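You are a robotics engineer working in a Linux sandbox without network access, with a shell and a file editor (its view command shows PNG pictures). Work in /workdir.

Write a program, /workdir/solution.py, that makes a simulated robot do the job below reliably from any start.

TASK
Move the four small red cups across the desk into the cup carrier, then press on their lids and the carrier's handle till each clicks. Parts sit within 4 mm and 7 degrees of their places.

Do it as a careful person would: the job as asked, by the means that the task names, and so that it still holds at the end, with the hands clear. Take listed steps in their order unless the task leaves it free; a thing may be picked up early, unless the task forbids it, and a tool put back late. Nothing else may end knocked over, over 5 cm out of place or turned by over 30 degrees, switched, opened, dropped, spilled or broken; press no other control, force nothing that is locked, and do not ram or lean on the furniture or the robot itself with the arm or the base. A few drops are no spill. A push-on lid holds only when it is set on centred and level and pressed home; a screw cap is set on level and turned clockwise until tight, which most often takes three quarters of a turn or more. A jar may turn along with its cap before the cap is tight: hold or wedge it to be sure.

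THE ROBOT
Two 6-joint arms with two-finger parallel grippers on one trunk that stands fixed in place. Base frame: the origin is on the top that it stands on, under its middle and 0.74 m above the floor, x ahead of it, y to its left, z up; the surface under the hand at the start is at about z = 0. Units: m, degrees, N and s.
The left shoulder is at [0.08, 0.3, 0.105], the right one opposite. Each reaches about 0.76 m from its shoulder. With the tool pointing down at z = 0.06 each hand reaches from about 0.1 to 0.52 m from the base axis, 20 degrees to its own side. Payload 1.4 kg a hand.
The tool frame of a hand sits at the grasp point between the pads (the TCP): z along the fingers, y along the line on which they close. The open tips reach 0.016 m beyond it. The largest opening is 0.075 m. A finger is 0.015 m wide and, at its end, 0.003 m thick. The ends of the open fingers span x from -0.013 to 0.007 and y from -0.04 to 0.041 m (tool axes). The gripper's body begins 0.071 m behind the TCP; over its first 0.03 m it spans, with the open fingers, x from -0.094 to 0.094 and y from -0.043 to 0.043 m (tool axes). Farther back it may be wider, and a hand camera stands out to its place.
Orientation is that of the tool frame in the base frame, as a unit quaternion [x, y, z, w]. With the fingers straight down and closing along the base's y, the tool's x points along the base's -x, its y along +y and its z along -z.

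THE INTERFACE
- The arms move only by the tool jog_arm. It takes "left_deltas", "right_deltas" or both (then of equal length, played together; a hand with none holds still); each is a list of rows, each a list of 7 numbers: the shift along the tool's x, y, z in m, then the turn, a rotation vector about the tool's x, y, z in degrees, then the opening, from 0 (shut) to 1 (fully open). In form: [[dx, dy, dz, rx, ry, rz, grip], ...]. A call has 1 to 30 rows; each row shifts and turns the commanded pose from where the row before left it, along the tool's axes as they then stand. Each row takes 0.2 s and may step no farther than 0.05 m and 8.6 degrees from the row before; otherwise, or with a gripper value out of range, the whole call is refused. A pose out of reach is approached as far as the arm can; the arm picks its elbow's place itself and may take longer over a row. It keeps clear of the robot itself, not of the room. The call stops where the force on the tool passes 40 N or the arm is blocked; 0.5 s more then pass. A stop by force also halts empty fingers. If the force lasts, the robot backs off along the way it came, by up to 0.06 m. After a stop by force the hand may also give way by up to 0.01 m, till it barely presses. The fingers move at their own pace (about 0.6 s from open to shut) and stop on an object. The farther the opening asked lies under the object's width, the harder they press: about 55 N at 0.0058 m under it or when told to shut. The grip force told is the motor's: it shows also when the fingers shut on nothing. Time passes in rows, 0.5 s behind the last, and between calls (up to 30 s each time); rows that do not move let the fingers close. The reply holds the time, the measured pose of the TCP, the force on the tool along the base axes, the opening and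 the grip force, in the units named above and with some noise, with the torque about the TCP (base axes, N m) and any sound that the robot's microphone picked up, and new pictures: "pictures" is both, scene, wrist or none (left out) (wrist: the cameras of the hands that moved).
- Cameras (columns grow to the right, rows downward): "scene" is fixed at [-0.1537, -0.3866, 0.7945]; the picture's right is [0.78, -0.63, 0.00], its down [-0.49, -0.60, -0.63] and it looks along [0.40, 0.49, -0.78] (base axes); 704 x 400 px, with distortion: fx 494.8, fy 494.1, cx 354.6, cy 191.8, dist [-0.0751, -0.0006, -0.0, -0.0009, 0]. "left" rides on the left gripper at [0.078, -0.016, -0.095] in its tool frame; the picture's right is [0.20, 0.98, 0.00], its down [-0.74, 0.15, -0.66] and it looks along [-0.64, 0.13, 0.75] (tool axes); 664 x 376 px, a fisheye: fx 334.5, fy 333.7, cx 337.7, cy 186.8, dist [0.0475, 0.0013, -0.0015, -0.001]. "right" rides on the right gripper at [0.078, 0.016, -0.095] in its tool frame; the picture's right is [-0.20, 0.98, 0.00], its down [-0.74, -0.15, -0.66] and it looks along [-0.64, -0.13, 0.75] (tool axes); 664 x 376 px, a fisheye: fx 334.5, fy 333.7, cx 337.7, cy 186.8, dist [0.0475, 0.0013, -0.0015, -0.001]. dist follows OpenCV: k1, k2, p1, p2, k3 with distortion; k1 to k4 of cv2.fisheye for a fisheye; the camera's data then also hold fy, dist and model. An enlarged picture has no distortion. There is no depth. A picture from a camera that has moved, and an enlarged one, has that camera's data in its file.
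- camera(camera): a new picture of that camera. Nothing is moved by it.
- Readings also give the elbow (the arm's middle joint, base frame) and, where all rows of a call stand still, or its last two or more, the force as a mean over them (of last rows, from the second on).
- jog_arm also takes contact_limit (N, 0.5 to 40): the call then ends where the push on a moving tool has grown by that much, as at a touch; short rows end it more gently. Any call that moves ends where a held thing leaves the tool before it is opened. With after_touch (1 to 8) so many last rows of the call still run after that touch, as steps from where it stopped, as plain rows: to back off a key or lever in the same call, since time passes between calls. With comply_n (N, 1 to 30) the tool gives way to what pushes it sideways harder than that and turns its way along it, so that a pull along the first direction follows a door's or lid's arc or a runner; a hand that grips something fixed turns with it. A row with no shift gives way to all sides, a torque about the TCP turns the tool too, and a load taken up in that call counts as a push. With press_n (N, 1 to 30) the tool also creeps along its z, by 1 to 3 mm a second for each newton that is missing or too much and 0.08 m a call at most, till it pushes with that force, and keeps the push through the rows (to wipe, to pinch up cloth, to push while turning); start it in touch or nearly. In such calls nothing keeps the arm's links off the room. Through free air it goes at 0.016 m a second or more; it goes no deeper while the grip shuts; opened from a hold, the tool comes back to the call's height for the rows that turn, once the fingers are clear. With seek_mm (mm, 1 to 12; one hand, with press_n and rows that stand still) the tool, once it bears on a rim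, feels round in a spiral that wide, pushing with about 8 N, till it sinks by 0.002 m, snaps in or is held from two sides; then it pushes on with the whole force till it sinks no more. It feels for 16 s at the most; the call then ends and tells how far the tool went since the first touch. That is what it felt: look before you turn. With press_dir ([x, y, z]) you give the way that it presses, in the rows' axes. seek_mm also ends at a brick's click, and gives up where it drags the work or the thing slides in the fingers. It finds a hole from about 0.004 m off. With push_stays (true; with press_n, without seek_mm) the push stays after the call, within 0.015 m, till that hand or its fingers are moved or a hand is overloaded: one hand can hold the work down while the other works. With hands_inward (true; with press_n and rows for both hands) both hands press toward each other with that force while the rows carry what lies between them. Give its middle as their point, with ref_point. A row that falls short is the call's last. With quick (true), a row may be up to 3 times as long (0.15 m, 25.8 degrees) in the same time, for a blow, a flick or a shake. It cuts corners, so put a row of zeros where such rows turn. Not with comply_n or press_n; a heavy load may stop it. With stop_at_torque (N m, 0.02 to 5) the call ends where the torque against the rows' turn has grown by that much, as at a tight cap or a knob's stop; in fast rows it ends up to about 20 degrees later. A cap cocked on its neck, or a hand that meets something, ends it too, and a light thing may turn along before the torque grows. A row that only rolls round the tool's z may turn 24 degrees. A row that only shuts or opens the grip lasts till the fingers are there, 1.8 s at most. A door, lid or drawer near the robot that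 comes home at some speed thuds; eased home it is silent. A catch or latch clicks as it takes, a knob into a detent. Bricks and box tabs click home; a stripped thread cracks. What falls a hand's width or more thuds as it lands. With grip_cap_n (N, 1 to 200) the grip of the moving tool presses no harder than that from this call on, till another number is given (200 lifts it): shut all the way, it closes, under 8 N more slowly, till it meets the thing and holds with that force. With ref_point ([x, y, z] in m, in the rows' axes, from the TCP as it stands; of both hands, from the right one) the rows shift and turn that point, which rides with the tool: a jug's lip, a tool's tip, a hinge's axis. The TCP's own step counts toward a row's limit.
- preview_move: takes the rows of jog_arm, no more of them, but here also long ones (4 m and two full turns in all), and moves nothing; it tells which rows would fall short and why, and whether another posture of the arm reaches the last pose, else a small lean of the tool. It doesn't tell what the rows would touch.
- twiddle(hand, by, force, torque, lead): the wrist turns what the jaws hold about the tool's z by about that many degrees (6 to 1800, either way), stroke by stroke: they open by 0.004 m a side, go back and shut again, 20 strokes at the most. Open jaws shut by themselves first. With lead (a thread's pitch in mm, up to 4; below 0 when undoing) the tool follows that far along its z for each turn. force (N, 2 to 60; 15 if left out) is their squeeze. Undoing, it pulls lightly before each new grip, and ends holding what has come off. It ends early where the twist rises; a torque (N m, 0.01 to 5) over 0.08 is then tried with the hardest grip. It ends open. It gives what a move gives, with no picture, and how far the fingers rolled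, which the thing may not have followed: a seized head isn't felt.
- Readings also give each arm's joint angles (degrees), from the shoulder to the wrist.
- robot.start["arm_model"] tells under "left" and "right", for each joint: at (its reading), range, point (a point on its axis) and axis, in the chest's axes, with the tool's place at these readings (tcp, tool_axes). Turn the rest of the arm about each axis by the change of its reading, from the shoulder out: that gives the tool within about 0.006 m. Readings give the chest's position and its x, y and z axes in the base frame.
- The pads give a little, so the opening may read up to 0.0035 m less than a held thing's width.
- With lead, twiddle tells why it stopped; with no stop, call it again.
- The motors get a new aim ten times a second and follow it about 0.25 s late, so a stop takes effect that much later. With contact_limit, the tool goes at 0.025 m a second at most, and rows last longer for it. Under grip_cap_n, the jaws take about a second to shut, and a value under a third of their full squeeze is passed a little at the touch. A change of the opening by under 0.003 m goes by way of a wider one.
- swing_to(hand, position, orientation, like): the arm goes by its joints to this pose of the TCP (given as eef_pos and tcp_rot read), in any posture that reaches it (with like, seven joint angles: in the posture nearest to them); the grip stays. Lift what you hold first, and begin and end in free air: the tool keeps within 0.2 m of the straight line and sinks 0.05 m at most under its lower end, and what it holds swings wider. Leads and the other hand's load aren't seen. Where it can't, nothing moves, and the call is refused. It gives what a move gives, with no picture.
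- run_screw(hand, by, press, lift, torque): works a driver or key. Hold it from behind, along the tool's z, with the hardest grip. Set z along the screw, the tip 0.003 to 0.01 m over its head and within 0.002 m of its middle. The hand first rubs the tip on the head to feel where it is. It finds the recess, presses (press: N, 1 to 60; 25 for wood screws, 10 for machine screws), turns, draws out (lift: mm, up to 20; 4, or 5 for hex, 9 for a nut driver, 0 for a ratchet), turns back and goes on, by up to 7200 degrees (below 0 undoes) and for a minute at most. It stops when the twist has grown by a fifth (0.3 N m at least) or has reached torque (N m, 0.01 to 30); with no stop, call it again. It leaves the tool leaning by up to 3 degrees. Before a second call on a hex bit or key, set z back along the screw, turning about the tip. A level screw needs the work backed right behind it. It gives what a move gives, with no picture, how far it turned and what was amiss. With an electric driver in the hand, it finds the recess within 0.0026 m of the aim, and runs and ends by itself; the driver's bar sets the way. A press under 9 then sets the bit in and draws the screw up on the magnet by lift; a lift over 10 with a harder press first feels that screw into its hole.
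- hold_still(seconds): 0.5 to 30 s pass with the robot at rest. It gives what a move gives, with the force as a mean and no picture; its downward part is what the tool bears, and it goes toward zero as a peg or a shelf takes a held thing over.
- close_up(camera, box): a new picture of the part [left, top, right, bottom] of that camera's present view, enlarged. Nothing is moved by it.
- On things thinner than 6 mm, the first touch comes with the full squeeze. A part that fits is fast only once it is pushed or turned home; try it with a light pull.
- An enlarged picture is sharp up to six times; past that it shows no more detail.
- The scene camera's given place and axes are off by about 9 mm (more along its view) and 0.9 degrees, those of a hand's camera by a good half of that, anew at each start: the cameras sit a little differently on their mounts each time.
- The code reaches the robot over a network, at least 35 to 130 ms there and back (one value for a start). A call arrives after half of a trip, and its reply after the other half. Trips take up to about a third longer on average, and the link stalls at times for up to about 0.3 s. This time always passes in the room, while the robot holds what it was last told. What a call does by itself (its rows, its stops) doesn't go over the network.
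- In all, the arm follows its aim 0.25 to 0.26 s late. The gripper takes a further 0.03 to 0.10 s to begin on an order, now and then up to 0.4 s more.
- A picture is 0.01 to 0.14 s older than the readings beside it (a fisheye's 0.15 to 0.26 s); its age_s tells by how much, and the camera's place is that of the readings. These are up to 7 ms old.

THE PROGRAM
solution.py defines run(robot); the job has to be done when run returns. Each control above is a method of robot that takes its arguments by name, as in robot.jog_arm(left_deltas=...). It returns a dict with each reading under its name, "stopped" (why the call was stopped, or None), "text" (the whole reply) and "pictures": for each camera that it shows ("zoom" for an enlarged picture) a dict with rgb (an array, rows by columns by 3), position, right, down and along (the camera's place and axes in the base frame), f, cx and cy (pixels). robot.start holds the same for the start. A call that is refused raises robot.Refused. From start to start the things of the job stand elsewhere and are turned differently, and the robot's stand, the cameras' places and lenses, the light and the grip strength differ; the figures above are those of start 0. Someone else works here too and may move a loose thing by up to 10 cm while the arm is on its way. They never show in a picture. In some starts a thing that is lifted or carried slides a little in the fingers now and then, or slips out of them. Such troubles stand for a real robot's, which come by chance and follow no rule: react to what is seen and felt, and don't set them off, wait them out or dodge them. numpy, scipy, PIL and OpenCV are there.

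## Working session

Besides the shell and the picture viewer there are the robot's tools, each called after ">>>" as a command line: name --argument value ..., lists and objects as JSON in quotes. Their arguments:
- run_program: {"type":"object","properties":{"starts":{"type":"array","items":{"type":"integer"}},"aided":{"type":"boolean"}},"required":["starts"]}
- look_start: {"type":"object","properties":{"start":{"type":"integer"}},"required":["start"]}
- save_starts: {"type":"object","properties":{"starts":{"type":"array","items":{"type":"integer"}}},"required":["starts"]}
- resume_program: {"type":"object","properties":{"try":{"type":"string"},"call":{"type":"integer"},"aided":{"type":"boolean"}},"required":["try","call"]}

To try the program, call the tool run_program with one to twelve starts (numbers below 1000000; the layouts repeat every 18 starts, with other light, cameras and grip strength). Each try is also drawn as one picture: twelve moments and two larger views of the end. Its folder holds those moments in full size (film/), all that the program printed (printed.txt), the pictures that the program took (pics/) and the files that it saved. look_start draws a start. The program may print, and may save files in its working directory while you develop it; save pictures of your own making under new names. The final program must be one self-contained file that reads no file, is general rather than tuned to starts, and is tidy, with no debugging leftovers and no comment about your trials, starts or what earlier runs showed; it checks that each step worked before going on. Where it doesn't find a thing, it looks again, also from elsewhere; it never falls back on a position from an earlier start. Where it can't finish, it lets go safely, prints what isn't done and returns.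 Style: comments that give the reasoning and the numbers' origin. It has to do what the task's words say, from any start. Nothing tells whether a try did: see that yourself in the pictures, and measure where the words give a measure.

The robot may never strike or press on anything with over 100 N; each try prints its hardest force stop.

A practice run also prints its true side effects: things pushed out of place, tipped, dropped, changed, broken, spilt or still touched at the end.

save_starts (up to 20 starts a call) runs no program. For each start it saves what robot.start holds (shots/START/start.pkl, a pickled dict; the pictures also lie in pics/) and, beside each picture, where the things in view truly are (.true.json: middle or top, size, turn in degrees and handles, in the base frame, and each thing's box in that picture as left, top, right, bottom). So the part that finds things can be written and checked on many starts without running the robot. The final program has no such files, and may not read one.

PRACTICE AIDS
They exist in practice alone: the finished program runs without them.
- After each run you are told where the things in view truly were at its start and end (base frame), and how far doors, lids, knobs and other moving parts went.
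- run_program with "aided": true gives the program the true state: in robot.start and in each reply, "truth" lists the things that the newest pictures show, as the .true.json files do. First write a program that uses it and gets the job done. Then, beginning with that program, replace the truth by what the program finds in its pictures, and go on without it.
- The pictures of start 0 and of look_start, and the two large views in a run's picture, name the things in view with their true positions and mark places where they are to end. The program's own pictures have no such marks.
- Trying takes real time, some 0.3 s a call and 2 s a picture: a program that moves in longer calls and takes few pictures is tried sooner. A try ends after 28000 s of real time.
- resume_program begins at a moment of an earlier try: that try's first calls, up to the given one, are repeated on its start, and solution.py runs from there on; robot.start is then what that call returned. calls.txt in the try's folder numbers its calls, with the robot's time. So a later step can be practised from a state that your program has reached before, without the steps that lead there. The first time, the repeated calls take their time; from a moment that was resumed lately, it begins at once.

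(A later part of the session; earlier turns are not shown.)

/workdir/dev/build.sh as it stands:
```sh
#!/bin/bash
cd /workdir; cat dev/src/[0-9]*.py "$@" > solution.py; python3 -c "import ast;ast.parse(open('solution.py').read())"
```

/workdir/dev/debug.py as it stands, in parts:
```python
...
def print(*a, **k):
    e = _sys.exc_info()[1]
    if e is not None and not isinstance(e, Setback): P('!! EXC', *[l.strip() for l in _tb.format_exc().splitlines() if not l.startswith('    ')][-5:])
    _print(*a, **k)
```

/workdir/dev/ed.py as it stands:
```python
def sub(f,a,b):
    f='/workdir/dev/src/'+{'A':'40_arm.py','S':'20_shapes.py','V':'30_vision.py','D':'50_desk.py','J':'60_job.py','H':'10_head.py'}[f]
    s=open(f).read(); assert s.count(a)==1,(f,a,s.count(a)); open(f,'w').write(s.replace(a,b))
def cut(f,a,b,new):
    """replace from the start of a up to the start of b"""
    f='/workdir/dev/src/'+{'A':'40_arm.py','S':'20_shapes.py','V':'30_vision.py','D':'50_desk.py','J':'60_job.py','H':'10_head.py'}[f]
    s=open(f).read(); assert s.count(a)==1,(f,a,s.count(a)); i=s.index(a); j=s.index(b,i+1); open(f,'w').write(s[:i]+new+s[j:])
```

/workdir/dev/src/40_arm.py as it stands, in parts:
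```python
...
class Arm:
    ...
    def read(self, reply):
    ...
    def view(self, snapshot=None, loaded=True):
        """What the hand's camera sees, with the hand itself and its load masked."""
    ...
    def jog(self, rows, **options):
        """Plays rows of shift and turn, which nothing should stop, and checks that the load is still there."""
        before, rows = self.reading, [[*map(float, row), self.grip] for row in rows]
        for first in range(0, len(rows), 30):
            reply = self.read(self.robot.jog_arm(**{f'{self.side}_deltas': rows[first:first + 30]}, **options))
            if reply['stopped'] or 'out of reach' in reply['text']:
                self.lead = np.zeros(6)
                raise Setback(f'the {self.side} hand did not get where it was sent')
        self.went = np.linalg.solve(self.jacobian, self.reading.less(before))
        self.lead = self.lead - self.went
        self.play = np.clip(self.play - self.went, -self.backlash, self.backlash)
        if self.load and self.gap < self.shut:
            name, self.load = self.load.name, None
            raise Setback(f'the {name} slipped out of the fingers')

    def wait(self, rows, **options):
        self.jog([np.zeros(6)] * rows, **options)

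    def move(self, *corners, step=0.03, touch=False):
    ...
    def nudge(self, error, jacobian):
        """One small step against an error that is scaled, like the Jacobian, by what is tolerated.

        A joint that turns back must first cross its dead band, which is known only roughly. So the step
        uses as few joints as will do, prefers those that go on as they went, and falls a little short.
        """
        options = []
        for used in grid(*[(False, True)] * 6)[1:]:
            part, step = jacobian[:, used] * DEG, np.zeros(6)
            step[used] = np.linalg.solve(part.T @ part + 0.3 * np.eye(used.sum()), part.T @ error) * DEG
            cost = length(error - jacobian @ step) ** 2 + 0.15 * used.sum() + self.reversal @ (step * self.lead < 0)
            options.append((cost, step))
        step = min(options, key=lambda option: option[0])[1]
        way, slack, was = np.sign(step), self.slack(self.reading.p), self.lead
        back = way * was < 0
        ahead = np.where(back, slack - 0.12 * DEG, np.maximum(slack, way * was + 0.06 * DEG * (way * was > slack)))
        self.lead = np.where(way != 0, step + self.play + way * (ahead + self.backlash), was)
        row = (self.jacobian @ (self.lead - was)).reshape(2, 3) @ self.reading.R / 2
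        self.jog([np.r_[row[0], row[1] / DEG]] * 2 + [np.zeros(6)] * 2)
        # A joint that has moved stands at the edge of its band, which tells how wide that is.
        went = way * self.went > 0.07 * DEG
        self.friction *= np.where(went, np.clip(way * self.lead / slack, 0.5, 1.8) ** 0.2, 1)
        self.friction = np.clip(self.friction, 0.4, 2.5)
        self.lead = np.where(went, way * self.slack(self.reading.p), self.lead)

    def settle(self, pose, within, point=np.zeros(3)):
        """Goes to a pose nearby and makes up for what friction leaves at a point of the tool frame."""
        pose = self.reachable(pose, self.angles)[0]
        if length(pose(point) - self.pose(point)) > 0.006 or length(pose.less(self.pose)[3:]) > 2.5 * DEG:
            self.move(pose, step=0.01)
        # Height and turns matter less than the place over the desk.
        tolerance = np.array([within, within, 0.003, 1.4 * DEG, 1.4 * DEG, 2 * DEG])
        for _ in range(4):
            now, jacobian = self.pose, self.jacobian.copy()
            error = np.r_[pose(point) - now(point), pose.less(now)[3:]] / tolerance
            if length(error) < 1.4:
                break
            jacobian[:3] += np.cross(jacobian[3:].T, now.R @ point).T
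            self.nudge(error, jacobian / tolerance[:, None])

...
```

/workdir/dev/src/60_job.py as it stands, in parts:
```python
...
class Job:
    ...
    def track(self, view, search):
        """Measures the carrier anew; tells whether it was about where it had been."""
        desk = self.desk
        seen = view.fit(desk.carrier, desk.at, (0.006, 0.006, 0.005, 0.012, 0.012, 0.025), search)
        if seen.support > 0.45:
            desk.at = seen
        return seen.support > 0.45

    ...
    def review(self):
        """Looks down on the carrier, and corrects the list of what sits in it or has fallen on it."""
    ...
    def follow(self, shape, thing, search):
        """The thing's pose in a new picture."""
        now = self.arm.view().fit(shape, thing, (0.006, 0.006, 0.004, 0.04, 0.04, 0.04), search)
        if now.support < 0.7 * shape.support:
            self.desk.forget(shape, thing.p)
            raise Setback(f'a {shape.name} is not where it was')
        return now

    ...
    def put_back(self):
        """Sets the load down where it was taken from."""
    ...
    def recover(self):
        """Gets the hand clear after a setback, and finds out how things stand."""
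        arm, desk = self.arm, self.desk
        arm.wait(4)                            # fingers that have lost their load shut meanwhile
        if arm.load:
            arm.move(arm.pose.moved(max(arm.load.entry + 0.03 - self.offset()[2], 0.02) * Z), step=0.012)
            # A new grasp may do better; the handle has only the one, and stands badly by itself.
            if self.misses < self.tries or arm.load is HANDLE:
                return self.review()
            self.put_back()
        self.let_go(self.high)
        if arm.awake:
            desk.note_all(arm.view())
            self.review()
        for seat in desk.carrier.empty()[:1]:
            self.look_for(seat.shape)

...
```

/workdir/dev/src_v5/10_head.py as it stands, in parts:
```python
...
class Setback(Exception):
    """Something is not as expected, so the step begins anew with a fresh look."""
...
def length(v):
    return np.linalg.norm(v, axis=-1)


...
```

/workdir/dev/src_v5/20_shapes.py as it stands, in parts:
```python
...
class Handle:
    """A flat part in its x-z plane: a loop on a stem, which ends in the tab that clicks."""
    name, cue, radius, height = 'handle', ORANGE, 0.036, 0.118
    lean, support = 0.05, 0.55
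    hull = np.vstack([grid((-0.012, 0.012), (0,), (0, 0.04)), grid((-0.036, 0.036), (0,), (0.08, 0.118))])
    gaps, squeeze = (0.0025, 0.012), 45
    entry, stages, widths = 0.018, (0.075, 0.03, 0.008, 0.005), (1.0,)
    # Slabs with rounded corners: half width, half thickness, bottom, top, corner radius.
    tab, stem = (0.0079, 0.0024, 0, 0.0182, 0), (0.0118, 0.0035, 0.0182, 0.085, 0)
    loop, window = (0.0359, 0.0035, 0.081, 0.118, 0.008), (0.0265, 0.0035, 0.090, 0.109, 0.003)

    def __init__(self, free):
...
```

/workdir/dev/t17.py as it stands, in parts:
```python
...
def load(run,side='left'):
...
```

```bash
cd /workdir/dev; python3 - <<'EOF'
import glob,re,numpy as np
T=[];F=[]
for f in sorted(glob.glob('/workdir/runs/02[123]_*/log.txt')):
    L=open(f).read().split('\n')
    home=[eval(l.split('carrier ')[1].split(' ')[0]) for l in L if 'track<' in l][0]
    t=[];ph=[]
    for l in L:
        m=re.search(r'v(\d+) find<note handle (\S+) .*tilt (\S+) .*sup (\S+)/(\S+) seen (\S+)',l)
        if m:
            p=np.array(eval(m.group(2))); d=p[:2]-home[:2]-np.array([140,0])
            (t if np.hypot(*d)<25 else ph).append((int(m.group(1)),p.round(0).tolist(),float(m.group(4)),float(m.group(5)),float(m.group(6))))
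    print(f[14:26],'true',[(x[2],x[4]) for x in t],'\n     ph',ph)
EOF
```

```text
021_start19/ true [(1.0, 0.48), (0.97, 0.75), (0.58, 0.73), (0.97, 0.71), (0.9, 1.0), (0.75, 1.0), (0.98, 0.91), (0.84, 1.0), (0.93, 1.0), (0.98, 0.81), (0.88, 0.79), (0.86, 0.9), (0.83, 1.0), (0.81, 1.0), (0.99, 0.91), (0.94, 0.56), (0.61, 0.36), (0.99, 1.0), (0.99, 1.0)] 
     ph [(199, [587.0, 290.0, 12.0], 0.58, 0.38, 0.46)]
021_start20/ true [(0.99, 0.47), (0.95, 0.95), (0.99, 0.58), (0.91, 1.0), (0.99, 0.96), (0.94, 0.82), (0.98, 0.84), (0.77, 0.95), (0.72, 0.92), (0.88, 0.83), (0.9, 1.0), (0.99, 0.9), (0.87, 0.95), (0.69, 0.92), (0.57, 0.55), (0.89, 1.0), (0.93, 0.97), (0.95, 0.94), (0.98, 1.0)] 
     ph [(18, [584.0, 55.0, 13.0], 0.63, 0.37, 0.32)]
021_start26/ true [(0.96, 0.53), (0.59, 0.47), (0.98, 1.0), (0.99, 0.85), (0.96, 1.0), (0.98, 1.0), (0.99, 0.6), (0.95, 0.86), (0.96, 0.63), (0.97, 0.25), (0.97, 0.51), (0.88, 1.0), (0.92, 1.0), (0.99, 1.0), (0.93, 0.74), (0.98, 1.0), (0.98, 1.0)] 
     ph []
021_start27/ true [(0.99, 0.45), (0.87, 0.99), (0.99, 0.64), (0.89, 1.0), (0.98, 1.0), (0.82, 0.26), (1.0, 0.95), (0.86, 0.44), (0.84, 0.9), (0.84, 0.92), (0.97, 1.0), (0.96, 0.8), (0.66, 0.47), (0.97, 1.0), (0.97, 1.0)] 
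     ph [(133, [500.0, 122.0, 9.0], 0.76, 0.54, 0.32)]
021_start29/ true [(0.85, 1.0), (0.98, 0.84), (0.9, 1.0), (0.86, 1.0), (0.96, 1.0), (0.96, 0.66), (0.89, 0.84), (0.97, 0.84), (0.65, 0.64), (0.9, 1.0), (0.98, 0.89), (0.96, 0.76), (0.66, 0.84), (0.58, 0.49), (0.97, 1.0), (0.98, 1.0)] 
     ph [(156, [503.0, 67.0, 8.0], 0.57, 0.41, 0.45)]
021_start30/ true [(0.94, 1.0), (0.96, 0.78), (0.97, 1.0), (0.81, 1.0), (0.93, 0.71), (0.88, 0.74), (0.92, 0.95), (0.78, 0.53), (0.93, 1.0), (0.96, 0.92), (0.97, 1.0), (0.97, 1.0)] 
     ph [(21, [490.0, 24.0, -0.0], 0.57, 0.4, 0.71), (151, [502.0, 66.0, 10.0], 0.73, 0.41, 0.36)]
022_start21/ true [(0.97, 0.67), (0.9, 0.69), (0.98, 0.9), (0.91, 1.0), (0.96, 0.93), (0.97, 0.67), (0.7, 0.67), (0.96, 0.84), (0.67, 0.37), (0.99, 1.0), (0.57, 0.5), (0.94, 1.0), (0.93, 1.0)] 
     ph []
022_start22/ true [(0.99, 0.51), (0.93, 0.94), (0.95, 0.41), (0.88, 1.0), (0.98, 0.32), (1.0, 0.79), (1.0, 0.39), (0.89, 0.86), (0.81, 0.9), (0.94, 1.0), (0.99, 0.5), (0.96, 1.0), (0.97, 1.0)] 
     ph [(18, [490.0, 80.0, -6.0], 0.77, 0.61, 0.54), (18, [611.0, 224.0, 8.0], 0.56, 0.28, 0.43), (137, [616.0, 267.0, 11.0], 0.76, 0.51, 0.31)]
022_start23/ true [(0.97, 1.0), (0.92, 0.91), (0.92, 1.0), (0.79, 1.0), (0.92, 0.83), (0.91, 0.76), (0.97, 1.0), (0.97, 0.45), (0.71, 0.28), (0.96, 0.7), (0.87, 1.0), (0.85, 1.0), (0.98, 0.88), (0.86, 0.99), (1.0, 0.29), (0.99, 1.0), (0.99, 1.0), (0.91, 0.6), (0.93, 0.46), (0.97, 1.0), (0.97, 1.0)] 
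     ph [(88, [578.0, -16.0, 10.0], 0.76, 0.46, 0.31), (287, [514.0, 41.0, 12.0], 0.7, 0.43, 0.26)]
022_start24/ true [(1.0, 0.6), (0.96, 0.94), (1.0, 0.65), (0.96, 1.0), (0.75, 1.0), (0.78, 0.58), (0.92, 0.26), (0.87, 1.0), (0.81, 1.0), (0.97, 1.0), (0.66, 0.28), (0.94, 1.0), (0.95, 1.0)] 
     ph [(18, [490.0, 78.0, 16.0], 0.56, 0.37, 0.48)]
022_start25/ true [(0.96, 0.52), (0.93, 0.79), (0.99, 0.6), (0.92, 1.0), (0.93, 1.0), (0.99, 0.77), (0.95, 0.71), (0.98, 1.0), (0.88, 0.83), (0.87, 0.91), (0.99, 1.0), (1.0, 0.37)] 
     ph [(18, [584.0, 56.0, 12.0], 0.57, 0.36, 0.36)]
022_start32/ true [(1.0, 0.44), (0.96, 0.83), (1.0, 0.89), (0.95, 1.0), (0.88, 1.0), (0.78, 0.75), (0.9, 0.9), (0.9, 0.57), (0.85, 0.67), (0.89, 1.0), (0.91, 1.0), (0.98, 0.82), (0.9, 0.87), (0.98, 0.61), (0.96, 1.0), (0.96, 1.0)] 
     ph [(18, [588.0, 61.0, 8.0], 0.79, 0.55, 0.31)]
022_start35/ true [(0.99, 0.5), (0.97, 0.5), (0.95, 0.79), (0.97, 0.77), (0.93, 1.0), (0.92, 1.0), (0.9, 1.0), (0.98, 0.81), (0.9, 0.41), (0.96, 0.99)] 
     ph []
022_start38/ true [(0.98, 0.55), (0.94, 0.95), (1.0, 0.76), (0.94, 1.0), (0.95, 1.0), (0.99, 0.99), (0.86, 0.43), (0.88, 1.0), (0.98, 0.9), (0.97, 0.83), (0.94, 1.0), (0.94, 1.0)] 
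     ph []
023_start36/ true [(0.97, 1.0), (1.0, 0.84), (0.93, 1.0), (0.83, 1.0), (0.91, 0.78), (0.97, 0.87), (0.9, 0.27), (0.85, 1.0), (0.86, 1.0), (0.96, 0.93), (1.0, 0.33), (0.99, 1.0), (0.99, 1.0)] 
     ph [(52, [590.0, -28.0, 9.0], 0.59, 0.33, 0.43)]
023_start37/ true [(0.97, 0.49), (0.96, 0.9), (0.97, 0.49), (0.86, 1.0), (0.97, 1.0), (0.94, 0.84), (0.81, 1.0), (0.89, 1.0), (0.98, 0.82), (0.78, 0.81), (0.94, 1.0), (0.98, 0.91), (0.97, 0.69), (0.67, 0.35), (0.99, 1.0), (0.99, 1.0)] 
     ph []
023_start43/ true [(1.0, 0.44), (0.94, 1.0), (0.96, 0.56), (0.87, 1.0), (0.61, 1.0), (0.94, 1.0), (0.98, 0.72), (0.95, 0.91), (0.98, 0.86), (0.98, 0.34), (0.95, 0.55), (0.99, 1.0), (0.86, 0.89), (0.79, 0.91), (1.0, 1.0), (0.94, 0.58), (0.95, 1.0), (0.96, 1.0)] 
     ph [(71, [488.0, 80.0, 12.0], 0.59, 0.42, 0.3)]
023_start44/ true [(0.9, 0.85), (0.9, 1.0), (0.95, 0.86), (0.87, 1.0), (0.98, 1.0), (0.87, 0.72), (0.9, 1.0), (0.96, 0.8), (0.83, 0.25), (0.89, 1.0), (0.93, 0.91), (0.98, 1.0), (0.86, 0.51), (0.88, 0.55), (0.87, 0.72), (0.92, 1.0), (0.95, 1.0)] 
     ph []
023_start45/ true [(0.95, 0.42), (0.94, 0.97), (0.98, 0.81), (0.83, 1.0), (0.86, 1.0), (0.99, 1.0), (0.84, 0.43), (0.89, 1.0), (0.86, 1.0), (0.97, 1.0), (0.95, 0.83), (0.93, 1.0), (0.95, 1.0)] 
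     ph [(18, [614.0, 228.0, 11.0], 0.68, 0.41, 0.34), (141, [504.0, 125.0, 8.0], 0.84, 0.61, 0.3)]
023_start46/ true [(0.95, 1.0), (0.98, 0.8), (0.91, 1.0), (0.94, 1.0), (0.97, 1.0), (0.93, 0.51), (0.95, 0.63), (0.87, 1.0), (0.88, 1.0), (0.98, 1.0), (0.83, 0.23), (0.98, 1.0), (0.98, 1.0)] 
     ph []
023_start47/ true [(0.9, 1.0), (0.98, 0.84), (0.94, 1.0), (0.93, 0.87), (0.75, 0.89), (0.94, 1.0), (0.98, 0.89), (0.95, 1.0), (0.96, 1.0)] 
     ph [(135, [612.0, 193.0, 8.0], 0.74, 0.41, 0.34)]
023_start48/ true [(0.93, 1.0), (0.97, 0.74), (0.96, 1.0), (0.81, 1.0), (0.94, 0.65), (0.7, 0.41), (0.93, 0.99), (0.85, 0.66), (0.92, 0.93), (0.99, 1.0), (0.95, 1.0), (0.95, 1.0)] 
     ph [(18, [295.0, -292.0, 10.0], 0.64, 0.5, 0.4), (21, [497.0, 20.0, -2.0], 0.65, 0.39, 0.64), (132, [505.0, 69.0, 2.0], 0.59, 0.42, 0.56)]
023_start49/ true [(0.95, 0.51), (0.93, 1.0), (0.95, 0.89), (0.96, 1.0), (0.75, 1.0), (0.93, 1.0), (0.96, 0.84), (0.79, 0.33), (0.97, 1.0), (0.97, 1.0)] 
     ph [(18, [434.0, 30.0, 10.0], 0.59, 0.37, 0.46)]
023_start51/ true [(0.95, 0.87), (0.81, 0.34), (0.97, 0.26), (0.91, 1.0), (0.99, 1.0), (0.98, 1.0), (0.75, 0.35), (0.96, 1.0), (0.96, 1.0)] 
     ph [(18, [493.0, 138.0, 8.0], 0.61, 0.27, 0.36)]
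023_start52/ true [(0.94, 0.94), (0.94, 1.0), (0.94, 0.72), (0.92, 0.52), (0.89, 0.74), (0.76, 1.0), (0.98, 0.95), (0.9, 1.0), (0.89, 0.64), (0.64, 0.91), (0.96, 0.94), (0.97, 1.0), (0.97, 1.0)] 
     ph [(231, [403.0, 221.0, 11.0], 0.81, 0.54, 1.0)]
023_start53/ true [(0.95, 0.67), (0.57, 0.62), (0.93, 0.86), (0.98, 0.7), (0.93, 1.0), (0.84, 1.0), (0.95, 0.86), (0.93, 0.42), (0.93, 1.0), (0.88, 0.93), (0.97, 0.83), (0.98, 0.84), (0.99, 0.83), (0.94, 0.81), (0.95, 1.0), (0.95, 1.0)] 
     ph [(19, [-14.0, 502.0, 9.0], 0.56, 0.5, 1.0)]
```

```bash
cd /workdir/dev; for s in cup lid handle; do echo -n "$s: "; grep -h "follow<take $s" ../runs/02[123]_*/log.txt | sed 's/.*sup //; s/\/.*//' | sort -n | head -12 | tr '\n' ' '; echo; done
python3 - <<'EOF'
from ed import *
sub('S','lean, support = 0.05, 0.55','lean, support = 0.05, 0.7')
sub('A','''            if reply['stopped'] or 'out of reach' in reply['text']:
                self.lead = np.zeros(6)
                raise Setback(f'the {self.side} hand did not get where it was sent')
''','''            if self.load and self.gap < self.shut:
                name, self.load, self.lead = self.load.name, None, np.zeros(6)
                raise Setback(f'the {name} slipped out of the fingers')
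            if reply['stopped'] or 'out of reach' in reply['text']:
                self.lead = np.zeros(6)
                raise Setback(f'the {self.side} hand did not get where it was sent')
''')
sub('A','''        if self.load and self.gap < self.shut:
            name, self.load = self.load.name, None
            raise Setback(f'the {name} slipped out of the fingers')

''','''
''')
sub('A','np.clip(self.friction, 0.4, 2.5)','np.clip(self.friction, 0.4, 1.5)')
sub('A','''            if length(error) < 1.4:
                break
''','''            # In free air the friction reads as 6 N at the most; more is a touch, against which no step helps.
            if length(error) < 1.4 or self.force[2] > 8:
                break
''')
sub('J','''                return self.review()
            self.put_back()''','''                return self.track(arm.view(), 0.014) or self.review()
            self.put_back()''')
EOF
sed -n '/def jog/,/def wait/p' src/40_arm.py
```

```text
cup: 0.05 0.74 0.75 0.78 0.79 0.81 0.82 0.82 0.82 0.83 0.83 0.83 
lid: 0.68 0.76 0.77 0.78 0.78 0.78 0.78 0.79 0.79 0.80 0.80 0.81 
handle: 0.45 0.52 0.55 0.55 0.56 0.57 0.57 0.59 0.60 0.60 0.61 0.62 
    def jog(self, rows, **options):
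        """Plays rows of shift and turn, which nothing should stop, and checks that the load is still there."""
        before, rows = self.reading, [[*map(float, row), self.grip] for row in rows]
        for first in range(0, len(rows), 30):
            reply = self.read(self.robot.jog_arm(**{f'{self.side}_deltas': rows[first:first + 30]}, **options))
            if self.load and self.gap < self.shut:
                name, self.load, self.lead = self.load.name, None, np.zeros(6)
                raise Setback(f'the {name} slipped out of the fingers')
            if reply['stopped'] or 'out of reach' in reply['text']:
                self.lead = np.zeros(6)
                raise Setback(f'the {self.side} hand did not get where it was sent')
        self.went = np.linalg.solve(self.jacobian, self.reading.less(before))
        self.lead = self.lead - self.went
        self.play = np.clip(self.play - self.went, -self.backlash, self.backlash)

    def wait(self, rows, **options):
```

```bash
cd /workdir/dev; python3 - <<'EOF'
from ed import *
sub('J','if now.support < 0.7 * shape.support:','if now.support < 0.55 * shape.support:')
EOF
./build.sh dev/debug.py
```

```text
(no output)
```

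>>> run_program --starts '[47,54,55,56,57,58,59,60,61,62,63,64]'

```text
start 47: the program ran to its end; ended at 486 s after 289 calls; force stops 0; side effects: none; picture: runs/024_start47/film.png
truly, at the start (base frame, m): small red cup middle [0.491, 0.328, 0.048], turned -64.0 degrees; small red cup middle [0.438, 0.192, 0.048], turned -120.0 degrees; small red cup middle [0.339, 0.238, 0.048], turned 99.0 degrees; small red cup middle [0.241, 0.271, 0.048], turned 177.0 degrees; small black lid middle [0.492, -0.196, 0.018], turned 5.0 degrees; small black lid middle [0.379, -0.184, 0.018], turned -5.0 degrees; small black lid middle [0.275, -0.103, 0.018], turned -90.0 degrees; small black lid middle [0.187, -0.192, 0.013], turned -130.0 degrees; carrier handle middle [0.465, 0.045, 0.071], turned -90.0 degrees; display module middle [0.43, -0.305, 0.022], turned -90.0 degrees; driver module middle [0.36, -0.281, 0.024], turned -90.0 degrees; driver module middle [0.36, -0.334, 0.024], turned -90.0 degrees; encoder knob middle [0.43, -0.38, 0.028], turned -90.0 degrees; plug-in relay middle [0.29, -0.3, 0.033], turned -90.0 degrees; driver module middle [0.36, -0.387, 0.024], turned -90.0 degrees; plug-in relay middle [0.29, -0.375, 0.033], turned -90.0 degrees
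truly, at the end (base frame, m): small red cup middle [0.283, 0.088, 0.051], turned -112.0 degrees; small red cup middle [0.282, 0.002, 0.051], turned -156.0 degrees; small red cup middle [0.368, 0.088, 0.051], turned 76.0 degrees; small red cup middle [0.368, 0.002, 0.051], turned 132.0 degrees; small black lid middle [0.368, 0.002, 0.092], turned 80.0 degrees; small black lid middle [0.282, 0.002, 0.092], turned 28.0 degrees; small black lid middle [0.368, 0.088, 0.092], turned -63.0 degrees; small black lid middle [0.283, 0.088, 0.092], turned -19.0 degrees; carrier handle middle [0.325, 0.045, 0.088], turned -91.0 degrees; plug-in relay middle [0.29, -0.375, 0.033], turned -90.0 degrees; plug-in relay middle [0.29, -0.3, 0.033], turned -90.0 degrees; driver module middle [0.36, -0.387, 0.024], turned -90.0 degrees; driver module middle [0.36, -0.334, 0.024], turned -90.0 degrees; driver module middle [0.36, -0.281, 0.024], turned -90.0 degrees; encoder knob middle [0.43, -0.38, 0.028], turned -90.0 degrees; display module middle [0.43, -0.305, 0.022], turned -90.0 degrees
Done: the four cups are in the carrier, and their lids and the handle have clicked home.

start 54: the program ran to its end; ended at 504 s after 281 calls; force stops 0; side effects: none; picture: runs/024_start54/film.png
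truly, at the start (base frame, m): small red cup middle [0.364, 0.329, 0.048], turned -179.0 degrees; small red cup middle [0.433, 0.228, 0.048], turned -141.0 degrees; small red cup middle [0.24, 0.342, 0.048], turned 104.0 degrees; small red cup middle [0.184, 0.234, 0.048], turned -112.0 degrees; small black lid middle [0.421, -0.169, 0.018], turned -93.0 degrees; small black lid middle [0.342, -0.135, 0.018], turned -178.0 degrees; small black lid middle [0.225, -0.103, 0.018], turned -90.0 degrees; small black lid middle [0.14, -0.166, 0.014], turned -106.0 degrees; carrier handle middle [0.415, 0.045, 0.071], turned -90.0 degrees; display module middle [0.38, -0.305, 0.022], turned -90.0 degrees; encoder knob middle [0.38, -0.38, 0.028], turned -90.0 degrees; driver module middle [0.31, -0.281, 0.024], turned -90.0 degrees; driver module middle [0.31, -0.334, 0.024], turned -90.0 degrees; driver module middle [0.31, -0.387, 0.024], turned -90.0 degrees; plug-in relay middle [0.24, -0.3, 0.033], turned -90.0 degrees; plug-in relay middle [0.24, -0.375, 0.033], turned -90.0 degrees
truly, at the end (base frame, m): small red cup middle [0.232, 0.002, 0.051], turned 113.0 degrees; small red cup middle [0.232, 0.088, 0.051], turned -179.0 degrees; small red cup middle [0.319, 0.002, 0.051], turned 43.0 degrees; small red cup middle [0.318, 0.088, 0.051], turned -152.0 degrees; small black lid middle [0.232, 0.002, 0.092], turned -52.0 degrees; small black lid middle [0.232, 0.088, 0.092], turned -170.0 degrees; small black lid middle [0.318, 0.088, 0.092], turned -61.0 degrees; small black lid middle [0.319, 0.002, 0.092], turned -54.0 degrees; carrier handle middle [0.275, 0.045, 0.088], turned -91.0 degrees; plug-in relay middle [0.24, -0.375, 0.033], turned -90.0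 degrees; driver module middle [0.31, -0.387, 0.024], turned -90.0 degrees; plug-in relay middle [0.24, -0.3, 0.033], turned -90.0 degrees; driver module middle [0.31, -0.334, 0.024], turned -90.0 degrees; encoder knob middle [0.38, -0.38, 0.028], turned -90.0 degrees; driver module middle [0.31, -0.281, 0.024], turned -90.0 degrees; display module middle [0.38, -0.305, 0.022], turned -90.0 degrees
Done: the four cups are in the carrier, and their lids and the handle have clicked home.

start 55: the program ran to its end; ended at 495 s after 296 calls; force stops 0; side effects: none; picture: runs/024_start55/film.png
truly, at the start (base frame, m): small red cup middle [0.483, 0.39, 0.048], turned 53.0 degrees; small red cup middle [0.314, 0.326, 0.048], turned -1.0 degrees; small red cup middle [0.235, 0.315, 0.048], turned -154.0 degrees; small red cup middle [0.315, 0.256, 0.048], turned 180.0 degrees; small black lid middle [0.39, -0.05, 0.018], turned -90.0 degrees; small black lid middle [0.437, -0.14, 0.018], turned -132.0 degrees; small black lid middle [0.275, -0.053, 0.018], turned -90.0 degrees; small black lid middle [0.268, -0.146, 0.018], turned -90.0 degrees; carrier handle middle [0.465, 0.095, 0.071], turned -90.0 degrees; driver module middle [0.36, -0.284, 0.024], turned -90.0 degrees; encoder knob middle [0.43, -0.33, 0.028], turned -90.0 degrees; display module middle [0.43, -0.255, 0.022], turned -90.0 degrees; driver module middle [0.36, -0.337, 0.024], turned -90.0 degrees; driver module middle [0.36, -0.231, 0.024], turned -90.0 degrees; plug-in relay middle [0.29, -0.325, 0.033], turned -90.0 degrees; plug-in relay middle [0.29, -0.25, 0.033], turned -90.0 degrees
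truly, at the end (base frame, m): small red cup middle [0.282, 0.138, 0.051], turned 6.0 degrees; small red cup middle [0.282, 0.052, 0.051], turned -49.0 degrees; small red cup middle [0.369, 0.052, 0.051], turned 148.0 degrees; small red cup middle [0.368, 0.138, 0.051], turned -153.0 degrees; small black lid middle [0.369, 0.052, 0.092], turned -141.0 degrees; small black lid middle [0.282, 0.052, 0.092], turned -127.0 degrees; small black lid middle [0.368, 0.138, 0.092], turned -57.0 degrees; small black lid middle [0.282, 0.138, 0.092], turned -61.0 degrees; carrier handle middle [0.325, 0.095, 0.088], turned -90.0 degrees; plug-in relay middle [0.29, -0.325, 0.033], turned -90.0 degrees; driver module middle [0.36, -0.337, 0.024], turned -90.0 degrees; plug-in relay middle [0.29, -0.25, 0.033], turned -90.0 degrees; driver module middle [0.36, -0.284, 0.024], turned -90.0 degrees; controller main board middle [0.35, -0.505, 0.027], turned -90.0 degrees; controller kit board middle [0.36, -0.505, 0.01], turned -90.0 degrees; encoder knob middle [0.43, -0.33, 0.028], turned -90.0 degrees
Done: the four cups are in the carrier, and their lids and the handle have clicked home.

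start 56: the program ran to its end; ended at 481 s after 283 calls; force stops 0; side effects: none; picture: runs/024_start56/film.png
truly, at the start (base frame, m): small red cup middle [0.23, 0.302, 0.048], turned 142.0 degrees; small red cup middle [0.438, 0.242, 0.048], turned -120.0 degrees; small red cup middle [0.498, 0.38, 0.048], turned 60.0 degrees; small red cup middle [0.334, 0.246, 0.048], turned -95.0 degrees; small black lid middle [0.445, -0.131, 0.018], turned -56.0 degrees; small black lid middle [0.123, 0.027, 0.008], turned -56.0 degrees; small black lid middle [0.275, -0.053, 0.018], turned -90.0 degrees; small black lid middle [0.268, -0.146, 0.018], turned -90.0 degrees; carrier handle middle [0.465, 0.095, 0.071], turned -90.0 degrees; driver module middle [0.36, -0.284, 0.024], turned -90.0 degrees; encoder knob middle [0.43, -0.33, 0.028], turned -90.0 degrees; display module middle [0.43, -0.255, 0.022], turned -90.0 degrees; driver module middle [0.36, -0.337, 0.024], turned -90.0 degrees; driver module middle [0.36, -0.231, 0.024], turned -90.0 degrees; plug-in relay middle [0.29, -0.325, 0.033], turned -90.0 degrees; plug-in relay middle [0.29, -0.25, 0.033], turned -90.0 degrees
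truly, at the end (base frame, m): small red cup middle [0.368, 0.052, 0.051], turned 74.0 degrees; small red cup middle [0.283, 0.052, 0.051], turned -160.0 degrees; small red cup middle [0.283, 0.138, 0.051], turned 15.0 degrees; small red cup middle [0.369, 0.138, 0.051], turned -111.0 degrees; small black lid middle [0.283, 0.052, 0.092], turned -38.0 degrees; small black lid middle [0.368, 0.052, 0.092], turned -47.0 degrees; small black lid middle [0.369, 0.138, 0.092], turned -59.0 degrees; small black lid middle [0.283, 0.138, 0.092], turned -61.0 degrees; carrier handle middle [0.325, 0.095, 0.088], turned -90.0 degrees; plug-in relay middle [0.29, -0.325, 0.033], turned -90.0 degrees; driver module middle [0.36, -0.337, 0.024], turned -90.0 degrees; plug-in relay middle [0.29, -0.25, 0.033], turned -90.0 degrees; driver module middle [0.36, -0.284, 0.024], turned -90.0 degrees; controller main board middle [0.35, -0.505, 0.027], turned -90.0 degrees; controller kit board middle [0.36, -0.505, 0.01], turned -90.0 degrees; encoder knob middle [0.43, -0.33, 0.028], turned -90.0 degrees
Done: the four cups are in the carrier, and their lids and the handle have clicked home.

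start 57: the program ran to its end; ended at 416 s after 258 calls; force stops 0; side effects: none; picture: runs/024_start57/film.png
truly, at the start (base frame, m): small red cup middle [0.381, 0.361, 0.048], turned -9.0 degrees; small red cup middle [0.438, 0.242, 0.048], turned -120.0 degrees; small red cup middle [0.251, 0.321, 0.048], turned 137.0 degrees; small red cup middle [0.334, 0.246, 0.048], turned -95.0 degrees; small black lid middle [0.39, -0.05, 0.018], turned -90.0 degrees; small black lid middle [0.385, -0.144, 0.018], turned -90.0 degrees; small black lid middle [0.273, -0.136, 0.018], turned 68.0 degrees; small black lid middle [0.128, -0.031, 0.008], turned 87.0 degrees; carrier handle middle [0.465, 0.095, 0.071], turned -90.0 degrees; driver module middle [0.36, -0.284, 0.024], turned -90.0 degrees; encoder knob middle [0.43, -0.33, 0.028], turned -90.0 degrees; display module middle [0.43, -0.255, 0.022], turned -90.0 degrees; driver module middle [0.36, -0.337, 0.024], turned -90.0 degrees; driver module middle [0.36, -0.231, 0.024], turned -90.0 degrees; plug-in relay middle [0.29, -0.325, 0.033], turned -90.0 degrees; plug-in relay middle [0.29, -0.25, 0.033], turned -90.0 degrees
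truly, at the end (base frame, m): small red cup middle [0.283, 0.052, 0.051], turned -64.0 degrees; small red cup middle [0.283, 0.137, 0.051], turned -146.0 degrees; small red cup middle [0.369, 0.052, 0.051], turned 93.0 degrees; small red cup middle [0.369, 0.138, 0.051], turned -112.0 degrees; small black lid middle [0.369, 0.052, 0.092], turned -97.0 degrees; small black lid middle [0.283, 0.052, 0.092], turned -83.0 degrees; small black lid middle [0.283, 0.137, 0.092], turned 96.0 degrees; small black lid middle [0.369, 0.138, 0.092], turned 138.0 degrees; carrier handle middle [0.325, 0.095, 0.088], turned -90.0 degrees; plug-in relay middle [0.29, -0.325, 0.033], turned -90.0 degrees; driver module middle [0.36, -0.337, 0.024], turned -90.0 degrees; plug-in relay middle [0.29, -0.25, 0.033], turned -90.0 degrees; driver module middle [0.36, -0.284, 0.024], turned -90.0 degrees; controller main board middle [0.35, -0.505, 0.027], turned -90.0 degrees; controller kit board middle [0.36, -0.505, 0.01], turned -90.0 degrees; encoder knob middle [0.43, -0.33, 0.028], turned -90.0 degrees
Done: the four cups are in the carrier, and their lids and the handle have clicked home.

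start 58: the program ran to its end; ended at 542 s after 300 calls; force stops 0; side effects: none; picture: runs/024_start58/film.png
truly, at the start (base frame, m): small red cup middle [0.455, 0.33, 0.048], turned -90.0 degrees; small red cup middle [0.438, 0.242, 0.048], turned -120.0 degrees; small red cup middle [0.241, 0.306, 0.048], turned 25.0 degrees; small red cup middle [0.336, 0.366, 0.048], turned -33.0 degrees; small black lid middle [0.39, -0.05, 0.018], turned -90.0 degrees; small black lid middle [0.439, -0.145, 0.018], turned 43.0 degrees; small black lid middle [0.275, -0.053, 0.018], turned -90.0 degrees; small black lid middle [0.296, -0.143, 0.018], turned 88.0 degrees; carrier handle middle [0.465, 0.095, 0.071], turned -90.0 degrees; driver module middle [0.36, -0.284, 0.024], turned -90.0 degrees; encoder knob middle [0.43, -0.33, 0.028], turned -90.0 degrees; display module middle [0.43, -0.255, 0.022], turned -90.0 degrees; driver module middle [0.36, -0.337, 0.024], turned -90.0 degrees; driver module middle [0.36, -0.231, 0.024], turned -90.0 degrees; plug-in relay middle [0.29, -0.325, 0.033], turned -90.0 degrees; plug-in relay middle [0.29, -0.25, 0.033], turned -90.0 degrees
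truly, at the end (base frame, m): small red cup middle [0.282, 0.137, 0.051], turned -130.0 degrees; small red cup middle [0.282, 0.052, 0.051], turned -159.0 degrees; small red cup middle [0.368, 0.051, 0.051], turned -31.0 degrees; small red cup middle [0.368, 0.138, 0.051], turned -73.0 degrees; small black lid middle [0.368, 0.051, 0.092], turned -96.0 degrees; small black lid middle [0.282, 0.052, 0.092], turned 49.0 degrees; small black lid middle [0.368, 0.138, 0.092], turned -57.0 degrees; small black lid middle [0.282, 0.137, 0.092], turned 115.0 degrees; carrier handle middle [0.325, 0.095, 0.088], turned -90.0 degrees; plug-in relay middle [0.29, -0.325, 0.033], turned -90.0 degrees; driver module middle [0.36, -0.337, 0.024], turned -90.0 degrees; plug-in relay middle [0.29, -0.25, 0.033], turned -90.0 degrees; controller main board middle [0.35, -0.505, 0.027], turned -90.0 degrees; driver module middle [0.36, -0.284, 0.024], turned -90.0 degrees; controller kit board middle [0.36, -0.505, 0.01], turned -90.0 degrees; encoder knob middle [0.43, -0.33, 0.028], turned -90.0 degrees
Done: the four cups are in the carrier, and their lids and the handle have clicked home.

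start 59: the program ran to its end; ended at 528 s after 283 calls; force stops 0; side effects: none; picture: runs/024_start59/film.png
truly, at the start (base frame, m): small red cup middle [0.363, 0.319, 0.048], turned -55.0 degrees; small red cup middle [0.388, 0.192, 0.048], turned -120.0 degrees; small red cup middle [0.172, 0.223, 0.048], turned -24.0 degrees; small red cup middle [0.267, 0.316, 0.048], turned 177.0 degrees; small black lid middle [0.321, -0.127, 0.018], turned -89.0 degrees; small black lid middle [0.422, -0.202, 0.018], turned -104.0 degrees; small black lid middle [0.225, -0.103, 0.018], turned -90.0 degrees; small black lid middle [0.197, -0.192, 0.018], turned -74.0 degrees; carrier handle middle [0.415, 0.045, 0.071], turned -90.0 degrees; display module middle [0.38, -0.305, 0.022], turned -90.0 degrees; encoder knob middle [0.38, -0.38, 0.028], turned -90.0 degrees; driver module middle [0.31, -0.281, 0.024], turned -90.0 degrees; driver module middle [0.31, -0.334, 0.024], turned -90.0 degrees; driver module middle [0.31, -0.387, 0.024], turned -90.0 degrees; plug-in relay middle [0.24, -0.3, 0.033], turned -90.0 degrees; plug-in relay middle [0.24, -0.375, 0.033], turned -90.0 degrees
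truly, at the end (base frame, m): small red cup middle [0.318, 0.088, 0.051], turned -97.0 degrees; small red cup middle [0.232, 0.087, 0.051], turned -154.0 degrees; small red cup middle [0.232, 0.002, 0.051], turned -80.0 degrees; small red cup middle [0.318, 0.002, 0.051], turned 152.0 degrees; small black lid middle [0.232, 0.087, 0.092], turned -96.0 degrees; small black lid middle [0.232, 0.002, 0.092], turned -118.0 degrees; small black lid middle [0.318, 0.088, 0.092], turned -63.0 degrees; small black lid middle [0.318, 0.002, 0.092], turned -92.0 degrees; carrier handle middle [0.275, 0.045, 0.088], turned -90.0 degrees; plug-in relay middle [0.24, -0.375, 0.033], turned -90.0 degrees; driver module middle [0.31, -0.387, 0.024], turned -90.0 degrees; plug-in relay middle [0.24, -0.3, 0.033], turned -90.0 degrees; driver module middle [0.31, -0.334, 0.024], turned -90.0 degrees; encoder knob middle [0.38, -0.38, 0.028], turned -90.0 degrees; driver module middle [0.31, -0.281, 0.024], turned -90.0 degrees; display module middle [0.38, -0.305, 0.022], turned -90.0 degrees
Trying again: a cup is not where it was.
Done: the four cups are in the carrier, and their lids and the handle have clicked home.

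start 60: the program ran to its end; ended at 524 s after 304 calls; force stops 0; side effects: none; picture: runs/024_start60/film.png
truly, at the start (base frame, m): small red cup middle [0.479, 0.36, 0.048], turned -72.0 degrees; small red cup middle [0.375, 0.362, 0.048], turned 180.0 degrees; small red cup middle [0.296, 0.391, 0.048], turned 23.0 degrees; small red cup middle [0.251, 0.299, 0.048], turned 49.0 degrees; small black lid middle [0.39, -0.05, 0.018], turned -90.0 degrees; small black lid middle [0.385, -0.144, 0.018], turned -90.0 degrees; small black lid middle [0.153, -0.138, 0.008], turned 106.0 degrees; small black lid middle [0.293, -0.152, 0.018], turned 85.0 degrees; carrier handle middle [0.465, 0.095, 0.071], turned -90.0 degrees; driver module middle [0.36, -0.284, 0.024], turned -90.0 degrees; encoder knob middle [0.43, -0.33, 0.028], turned -90.0 degrees; display module middle [0.43, -0.255, 0.022], turned -90.0 degrees; driver module middle [0.36, -0.337, 0.024], turned -90.0 degrees; driver module middle [0.36, -0.231, 0.024], turned -90.0 degrees; plug-in relay middle [0.29, -0.325, 0.033], turned -90.0 degrees; plug-in relay middle [0.29, -0.25, 0.033], turned -90.0 degrees
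truly, at the end (base frame, m): small red cup middle [0.284, 0.138, 0.051], turned -117.0 degrees; small red cup middle [0.284, 0.052, 0.051], turned 118.0 degrees; small red cup middle [0.37, 0.137, 0.051], turned -24.0 degrees; small red cup middle [0.37, 0.051, 0.051], turned 9.0 degrees; small black lid middle [0.37, 0.051, 0.092], turned -97.0 degrees; small black lid middle [0.284, 0.052, 0.092], turned -88.0 degrees; small black lid middle [0.37, 0.137, 0.092], turned 156.0 degrees; small black lid middle [0.284, 0.138, 0.092], turned 114.0 degrees; carrier handle middle [0.326, 0.095, 0.088], turned -90.0 degrees; plug-in relay middle [0.29, -0.325, 0.033], turned -90.0 degrees; driver module middle [0.36, -0.337, 0.024], turned -90.0 degrees; plug-in relay middle [0.29, -0.25, 0.033], turned -90.0 degrees; driver module middle [0.36, -0.284, 0.024], turned -90.0 degrees; controller main board middle [0.35, -0.505, 0.027], turned -90.0 degrees; controller kit board middle [0.36, -0.505, 0.01], turned -90.0 degrees; encoder knob middle [0.43, -0.33, 0.028], turned -90.0 degrees
Trying again: the handle did not go home.
Done: the four cups are in the carrier, and their lids and the handle have clicked home.

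start 61: the program ran to its end; ended at 468 s after 269 calls; force stops 0; side effects: none; picture: runs/024_start61/film.png
truly, at the start (base frame, m): small red cup middle [0.363, 0.336, 0.048], turned -158.0 degrees; small red cup middle [0.488, 0.198, 0.048], turned -92.0 degrees; small red cup middle [0.262, 0.333, 0.048], turned 15.0 degrees; small red cup middle [0.473, 0.299, 0.048], turned -71.0 degrees; small black lid middle [0.445, -0.149, 0.018], turned -121.0 degrees; small black lid middle [0.141, -0.085, 0.008], turned -72.0 degrees; small black lid middle [0.275, -0.053, 0.018], turned -90.0 degrees; small black lid middle [0.268, -0.146, 0.018], turned -90.0 degrees; carrier handle middle [0.465, 0.095, 0.071], turned -90.0 degrees; encoder knob middle [0.43, -0.33, 0.028], turned -90.0 degrees; driver module middle [0.36, -0.284, 0.024], turned -90.0 degrees; display module middle [0.43, -0.255, 0.022], turned -90.0 degrees; driver module middle [0.36, -0.337, 0.024], turned -90.0 degrees; driver module middle [0.36, -0.231, 0.024], turned -90.0 degrees; plug-in relay middle [0.29, -0.325, 0.033], turned -90.0 degrees; plug-in relay middle [0.29, -0.25, 0.033], turned -90.0 degrees
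truly, at the end (base frame, m): small red cup middle [0.369, 0.138, 0.051], turned 167.0 degrees; small red cup middle [0.283, 0.138, 0.051], turned -114.0 degrees; small red cup middle [0.368, 0.052, 0.051], turned -34.0 degrees; small red cup middle [0.282, 0.052, 0.051], turned -120.0 degrees; small black lid middle [0.282, 0.052, 0.092], turned -129.0 degrees; small black lid middle [0.369, 0.138, 0.092], turned -22.0 degrees; small black lid middle [0.283, 0.138, 0.092], turned -67.0 degrees; small black lid middle [0.368, 0.052, 0.092], turned -64.0 degrees; carrier handle middle [0.325, 0.095, 0.088], turned -91.0 degrees; plug-in relay middle [0.29, -0.325, 0.033], turned -90.0 degrees; driver module middle [0.36, -0.337, 0.024], turned -90.0 degrees; plug-in relay middle [0.29, -0.25, 0.033], turned -90.0 degrees; driver module middle [0.36, -0.284, 0.024], turned -90.0 degrees; controller main board middle [0.35, -0.505, 0.027], turned -90.0 degrees; controller kit board middle [0.36, -0.505, 0.01], turned -90.0 degrees; encoder knob middle [0.43, -0.33, 0.028], turned -90.0 degrees
Done: the four cups are in the carrier, and their lids and the handle have clicked home.

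start 62: the program ran to its end; ended at 653 s after 353 calls; force stops 0; side effects: none; picture: runs/024_start62/film.png
truly, at the start (base frame, m): small red cup middle [0.423, 0.297, 0.048], turned 116.0 degrees; small red cup middle [0.369, 0.211, 0.048], turned 76.0 degrees; small red cup middle [0.248, 0.323, 0.048], turned -149.0 degrees; small red cup middle [0.161, 0.207, 0.048], turned -68.0 degrees; small black lid middle [0.34, -0.1, 0.018], turned -90.0 degrees; small black lid middle [0.261, -0.21, 0.018], turned -176.0 degrees; small black lid middle [0.172, -0.156, 0.018], turned -109.0 degrees; small black lid middle [0.439, -0.038, 0.018], turned -91.0 degrees; carrier handle middle [0.415, 0.045, 0.071], turned -90.0 degrees; display module middle [0.38, -0.305, 0.022], turned -90.0 degrees; encoder knob middle [0.38, -0.38, 0.028], turned -90.0 degrees; driver module middle [0.31, -0.281, 0.024], turned -90.0 degrees; driver module middle [0.31, -0.334, 0.024], turned -90.0 degrees; driver module middle [0.31, -0.387, 0.024], turned -90.0 degrees; plug-in relay middle [0.24, -0.3, 0.033], turned -90.0 degrees; plug-in relay middle [0.24, -0.375, 0.033], turned -90.0 degrees
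truly, at the end (base frame, m): small red cup middle [0.232, 0.088, 0.051], turned 66.0 degrees; small red cup middle [0.318, 0.088, 0.051], turned 53.0 degrees; small red cup middle [0.318, 0.002, 0.051], turned 155.0 degrees; small red cup middle [0.232, 0.002, 0.051], turned -125.0 degrees; small black lid middle [0.232, 0.002, 0.092], turned -95.0 degrees; small black lid middle [0.318, 0.002, 0.092], turned 149.0 degrees; small black lid middle [0.318, 0.088, 0.092], turned -73.0 degrees; small black lid middle [0.232, 0.088, 0.092], turned -86.0 degrees; carrier handle middle [0.275, 0.045, 0.088], turned -90.0 degrees; plug-in relay middle [0.24, -0.375, 0.033], turned -90.0 degrees; driver module middle [0.31, -0.387, 0.024], turned -90.0 degrees; plug-in relay middle [0.24, -0.3, 0.033], turned -90.0 degrees; driver module middle [0.31, -0.334, 0.024], turned -90.0 degrees; encoder knob middle [0.38, -0.38, 0.028], turned -90.0 degrees; driver module middle [0.31, -0.281, 0.024], turned -90.0 degrees; display module middle [0.38, -0.305, 0.022], turned -90.0 degrees
Trying again: a cup is not where it was.
Trying again: a lid is not where it was.
Trying again: a lid is not where it was.
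Done: the four cups are in the carrier, and their lids and the handle have clicked home.

start 63: the program ran to its end; ended at 540 s after 296 calls; force stops 0; side effects: none; picture: runs/024_start63/film.png
truly, at the start (base frame, m): small red cup middle [0.497, 0.367, 0.048], turned -100.0 degrees; small red cup middle [0.438, 0.242, 0.048], turned -120.0 degrees; small red cup middle [0.328, 0.374, 0.048], turned -54.0 degrees; small red cup middle [0.241, 0.269, 0.048], turned 89.0 degrees; small black lid middle [0.39, -0.05, 0.018], turned -90.0 degrees; small black lid middle [0.435, -0.139, 0.018], turned -17.0 degrees; small black lid middle [0.275, -0.053, 0.018], turned -90.0 degrees; small black lid middle [0.121, -0.119, 0.008], turned -150.0 degrees; carrier handle middle [0.465, 0.095, 0.071], turned -90.0 degrees; driver module middle [0.36, -0.284, 0.024], turned -90.0 degrees; encoder knob middle [0.43, -0.33, 0.028], turned -90.0 degrees; display module middle [0.43, -0.255, 0.022], turned -90.0 degrees; driver module middle [0.36, -0.337, 0.024], turned -90.0 degrees; driver module middle [0.36, -0.231, 0.024], turned -90.0 degrees; plug-in relay middle [0.29, -0.325, 0.033], turned -90.0 degrees; plug-in relay middle [0.29, -0.25, 0.033], turned -90.0 degrees
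truly, at the end (base frame, m): small red cup middle [0.283, 0.138, 0.051], turned -145.0 degrees; small red cup middle [0.283, 0.052, 0.051], turned -161.0 degrees; small red cup middle [0.369, 0.138, 0.051], turned -97.0 degrees; small red cup middle [0.369, 0.052, 0.051], turned 57.0 degrees; small black lid middle [0.283, 0.138, 0.092], turned -94.0 degrees; small black lid middle [0.283, 0.052, 0.092], turned -14.0 degrees; small black lid middle [0.369, 0.138, 0.092], turned -58.0 degrees; small black lid middle [0.369, 0.052, 0.092], turned -159.0 degrees; carrier handle middle [0.325, 0.095, 0.088], turned -90.0 degrees; plug-in relay middle [0.29, -0.325, 0.033], turned -90.0 degrees; driver module middle [0.36, -0.337, 0.024], turned -90.0 degrees; plug-in relay middle [0.29, -0.25, 0.033], turned -90.0 degrees; driver module middle [0.36, -0.284, 0.024], turned -90.0 degrees; controller main board middle [0.35, -0.505, 0.027], turned -90.0 degrees; controller kit board middle [0.36, -0.505, 0.01], turned -90.0 degrees; encoder knob middle [0.43, -0.33, 0.028], turned -90.0 degrees
Trying again: a lid is not where it was.
Done: the four cups are in the carrier, and their lids and the handle have clicked home.

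start 64: the program ran to its end; ended at 500 s after 267 calls; force stops 0; side effects: none; picture: runs/024_start64/film.png
truly, at the start (base frame, m): small red cup middle [0.363, 0.294, 0.048], turned -102.0 degrees; small red cup middle [0.388, 0.192, 0.048], turned -120.0 degrees; small red cup middle [0.278, 0.241, 0.048], turned 58.0 degrees; small red cup middle [0.188, 0.304, 0.048], turned -12.0 degrees; small black lid middle [0.34, -0.1, 0.018], turned -90.0 degrees; small black lid middle [0.418, -0.202, 0.018], turned 97.0 degrees; small black lid middle [0.225, -0.103, 0.018], turned -90.0 degrees; small black lid middle [0.218, -0.196, 0.018], turned -90.0 degrees; carrier handle middle [0.415, 0.045, 0.071], turned -90.0 degrees; display module middle [0.38, -0.305, 0.022], turned -90.0 degrees; encoder knob middle [0.38, -0.38, 0.028], turned -90.0 degrees; driver module middle [0.31, -0.281, 0.024], turned -90.0 degrees; driver module middle [0.31, -0.334, 0.024], turned -90.0 degrees; driver module middle [0.31, -0.387, 0.024], turned -90.0 degrees; plug-in relay middle [0.24, -0.3, 0.033], turned -90.0 degrees; plug-in relay middle [0.24, -0.375, 0.033], turned -90.0 degrees
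truly, at the end (base frame, m): small red cup middle [0.319, 0.088, 0.051], turned -142.0 degrees; small red cup middle [0.232, 0.087, 0.051], turned -152.0 degrees; small red cup middle [0.318, 0.002, 0.051], turned 23.0 degrees; small red cup middle [0.232, 0.002, 0.051], turned -108.0 degrees; small black lid middle [0.232, 0.087, 0.092], turned -114.0 degrees; small black lid middle [0.232, 0.002, 0.092], turned 84.0 degrees; small black lid middle [0.319, 0.088, 0.092], turned -61.0 degrees; small black lid middle [0.318, 0.002, 0.092], turned -67.0 degrees; carrier handle middle [0.275, 0.045, 0.088], turned -90.0 degrees; plug-in relay middle [0.24, -0.375, 0.033], turned -90.0 degrees; driver module middle [0.31, -0.387, 0.024], turned -90.0 degrees; driver module middle [0.31, -0.334, 0.024], turned -90.0 degrees; plug-in relay middle [0.24, -0.3, 0.033], turned -90.0 degrees; encoder knob middle [0.38, -0.38, 0.028], turned -90.0 degrees; driver module middle [0.31, -0.281, 0.024], turned -90.0 degrees; display module middle [0.38, -0.305, 0.022], turned -90.0 degrees
Done: the four cups are in the carrier, and their lids and the handle have clicked home.
```

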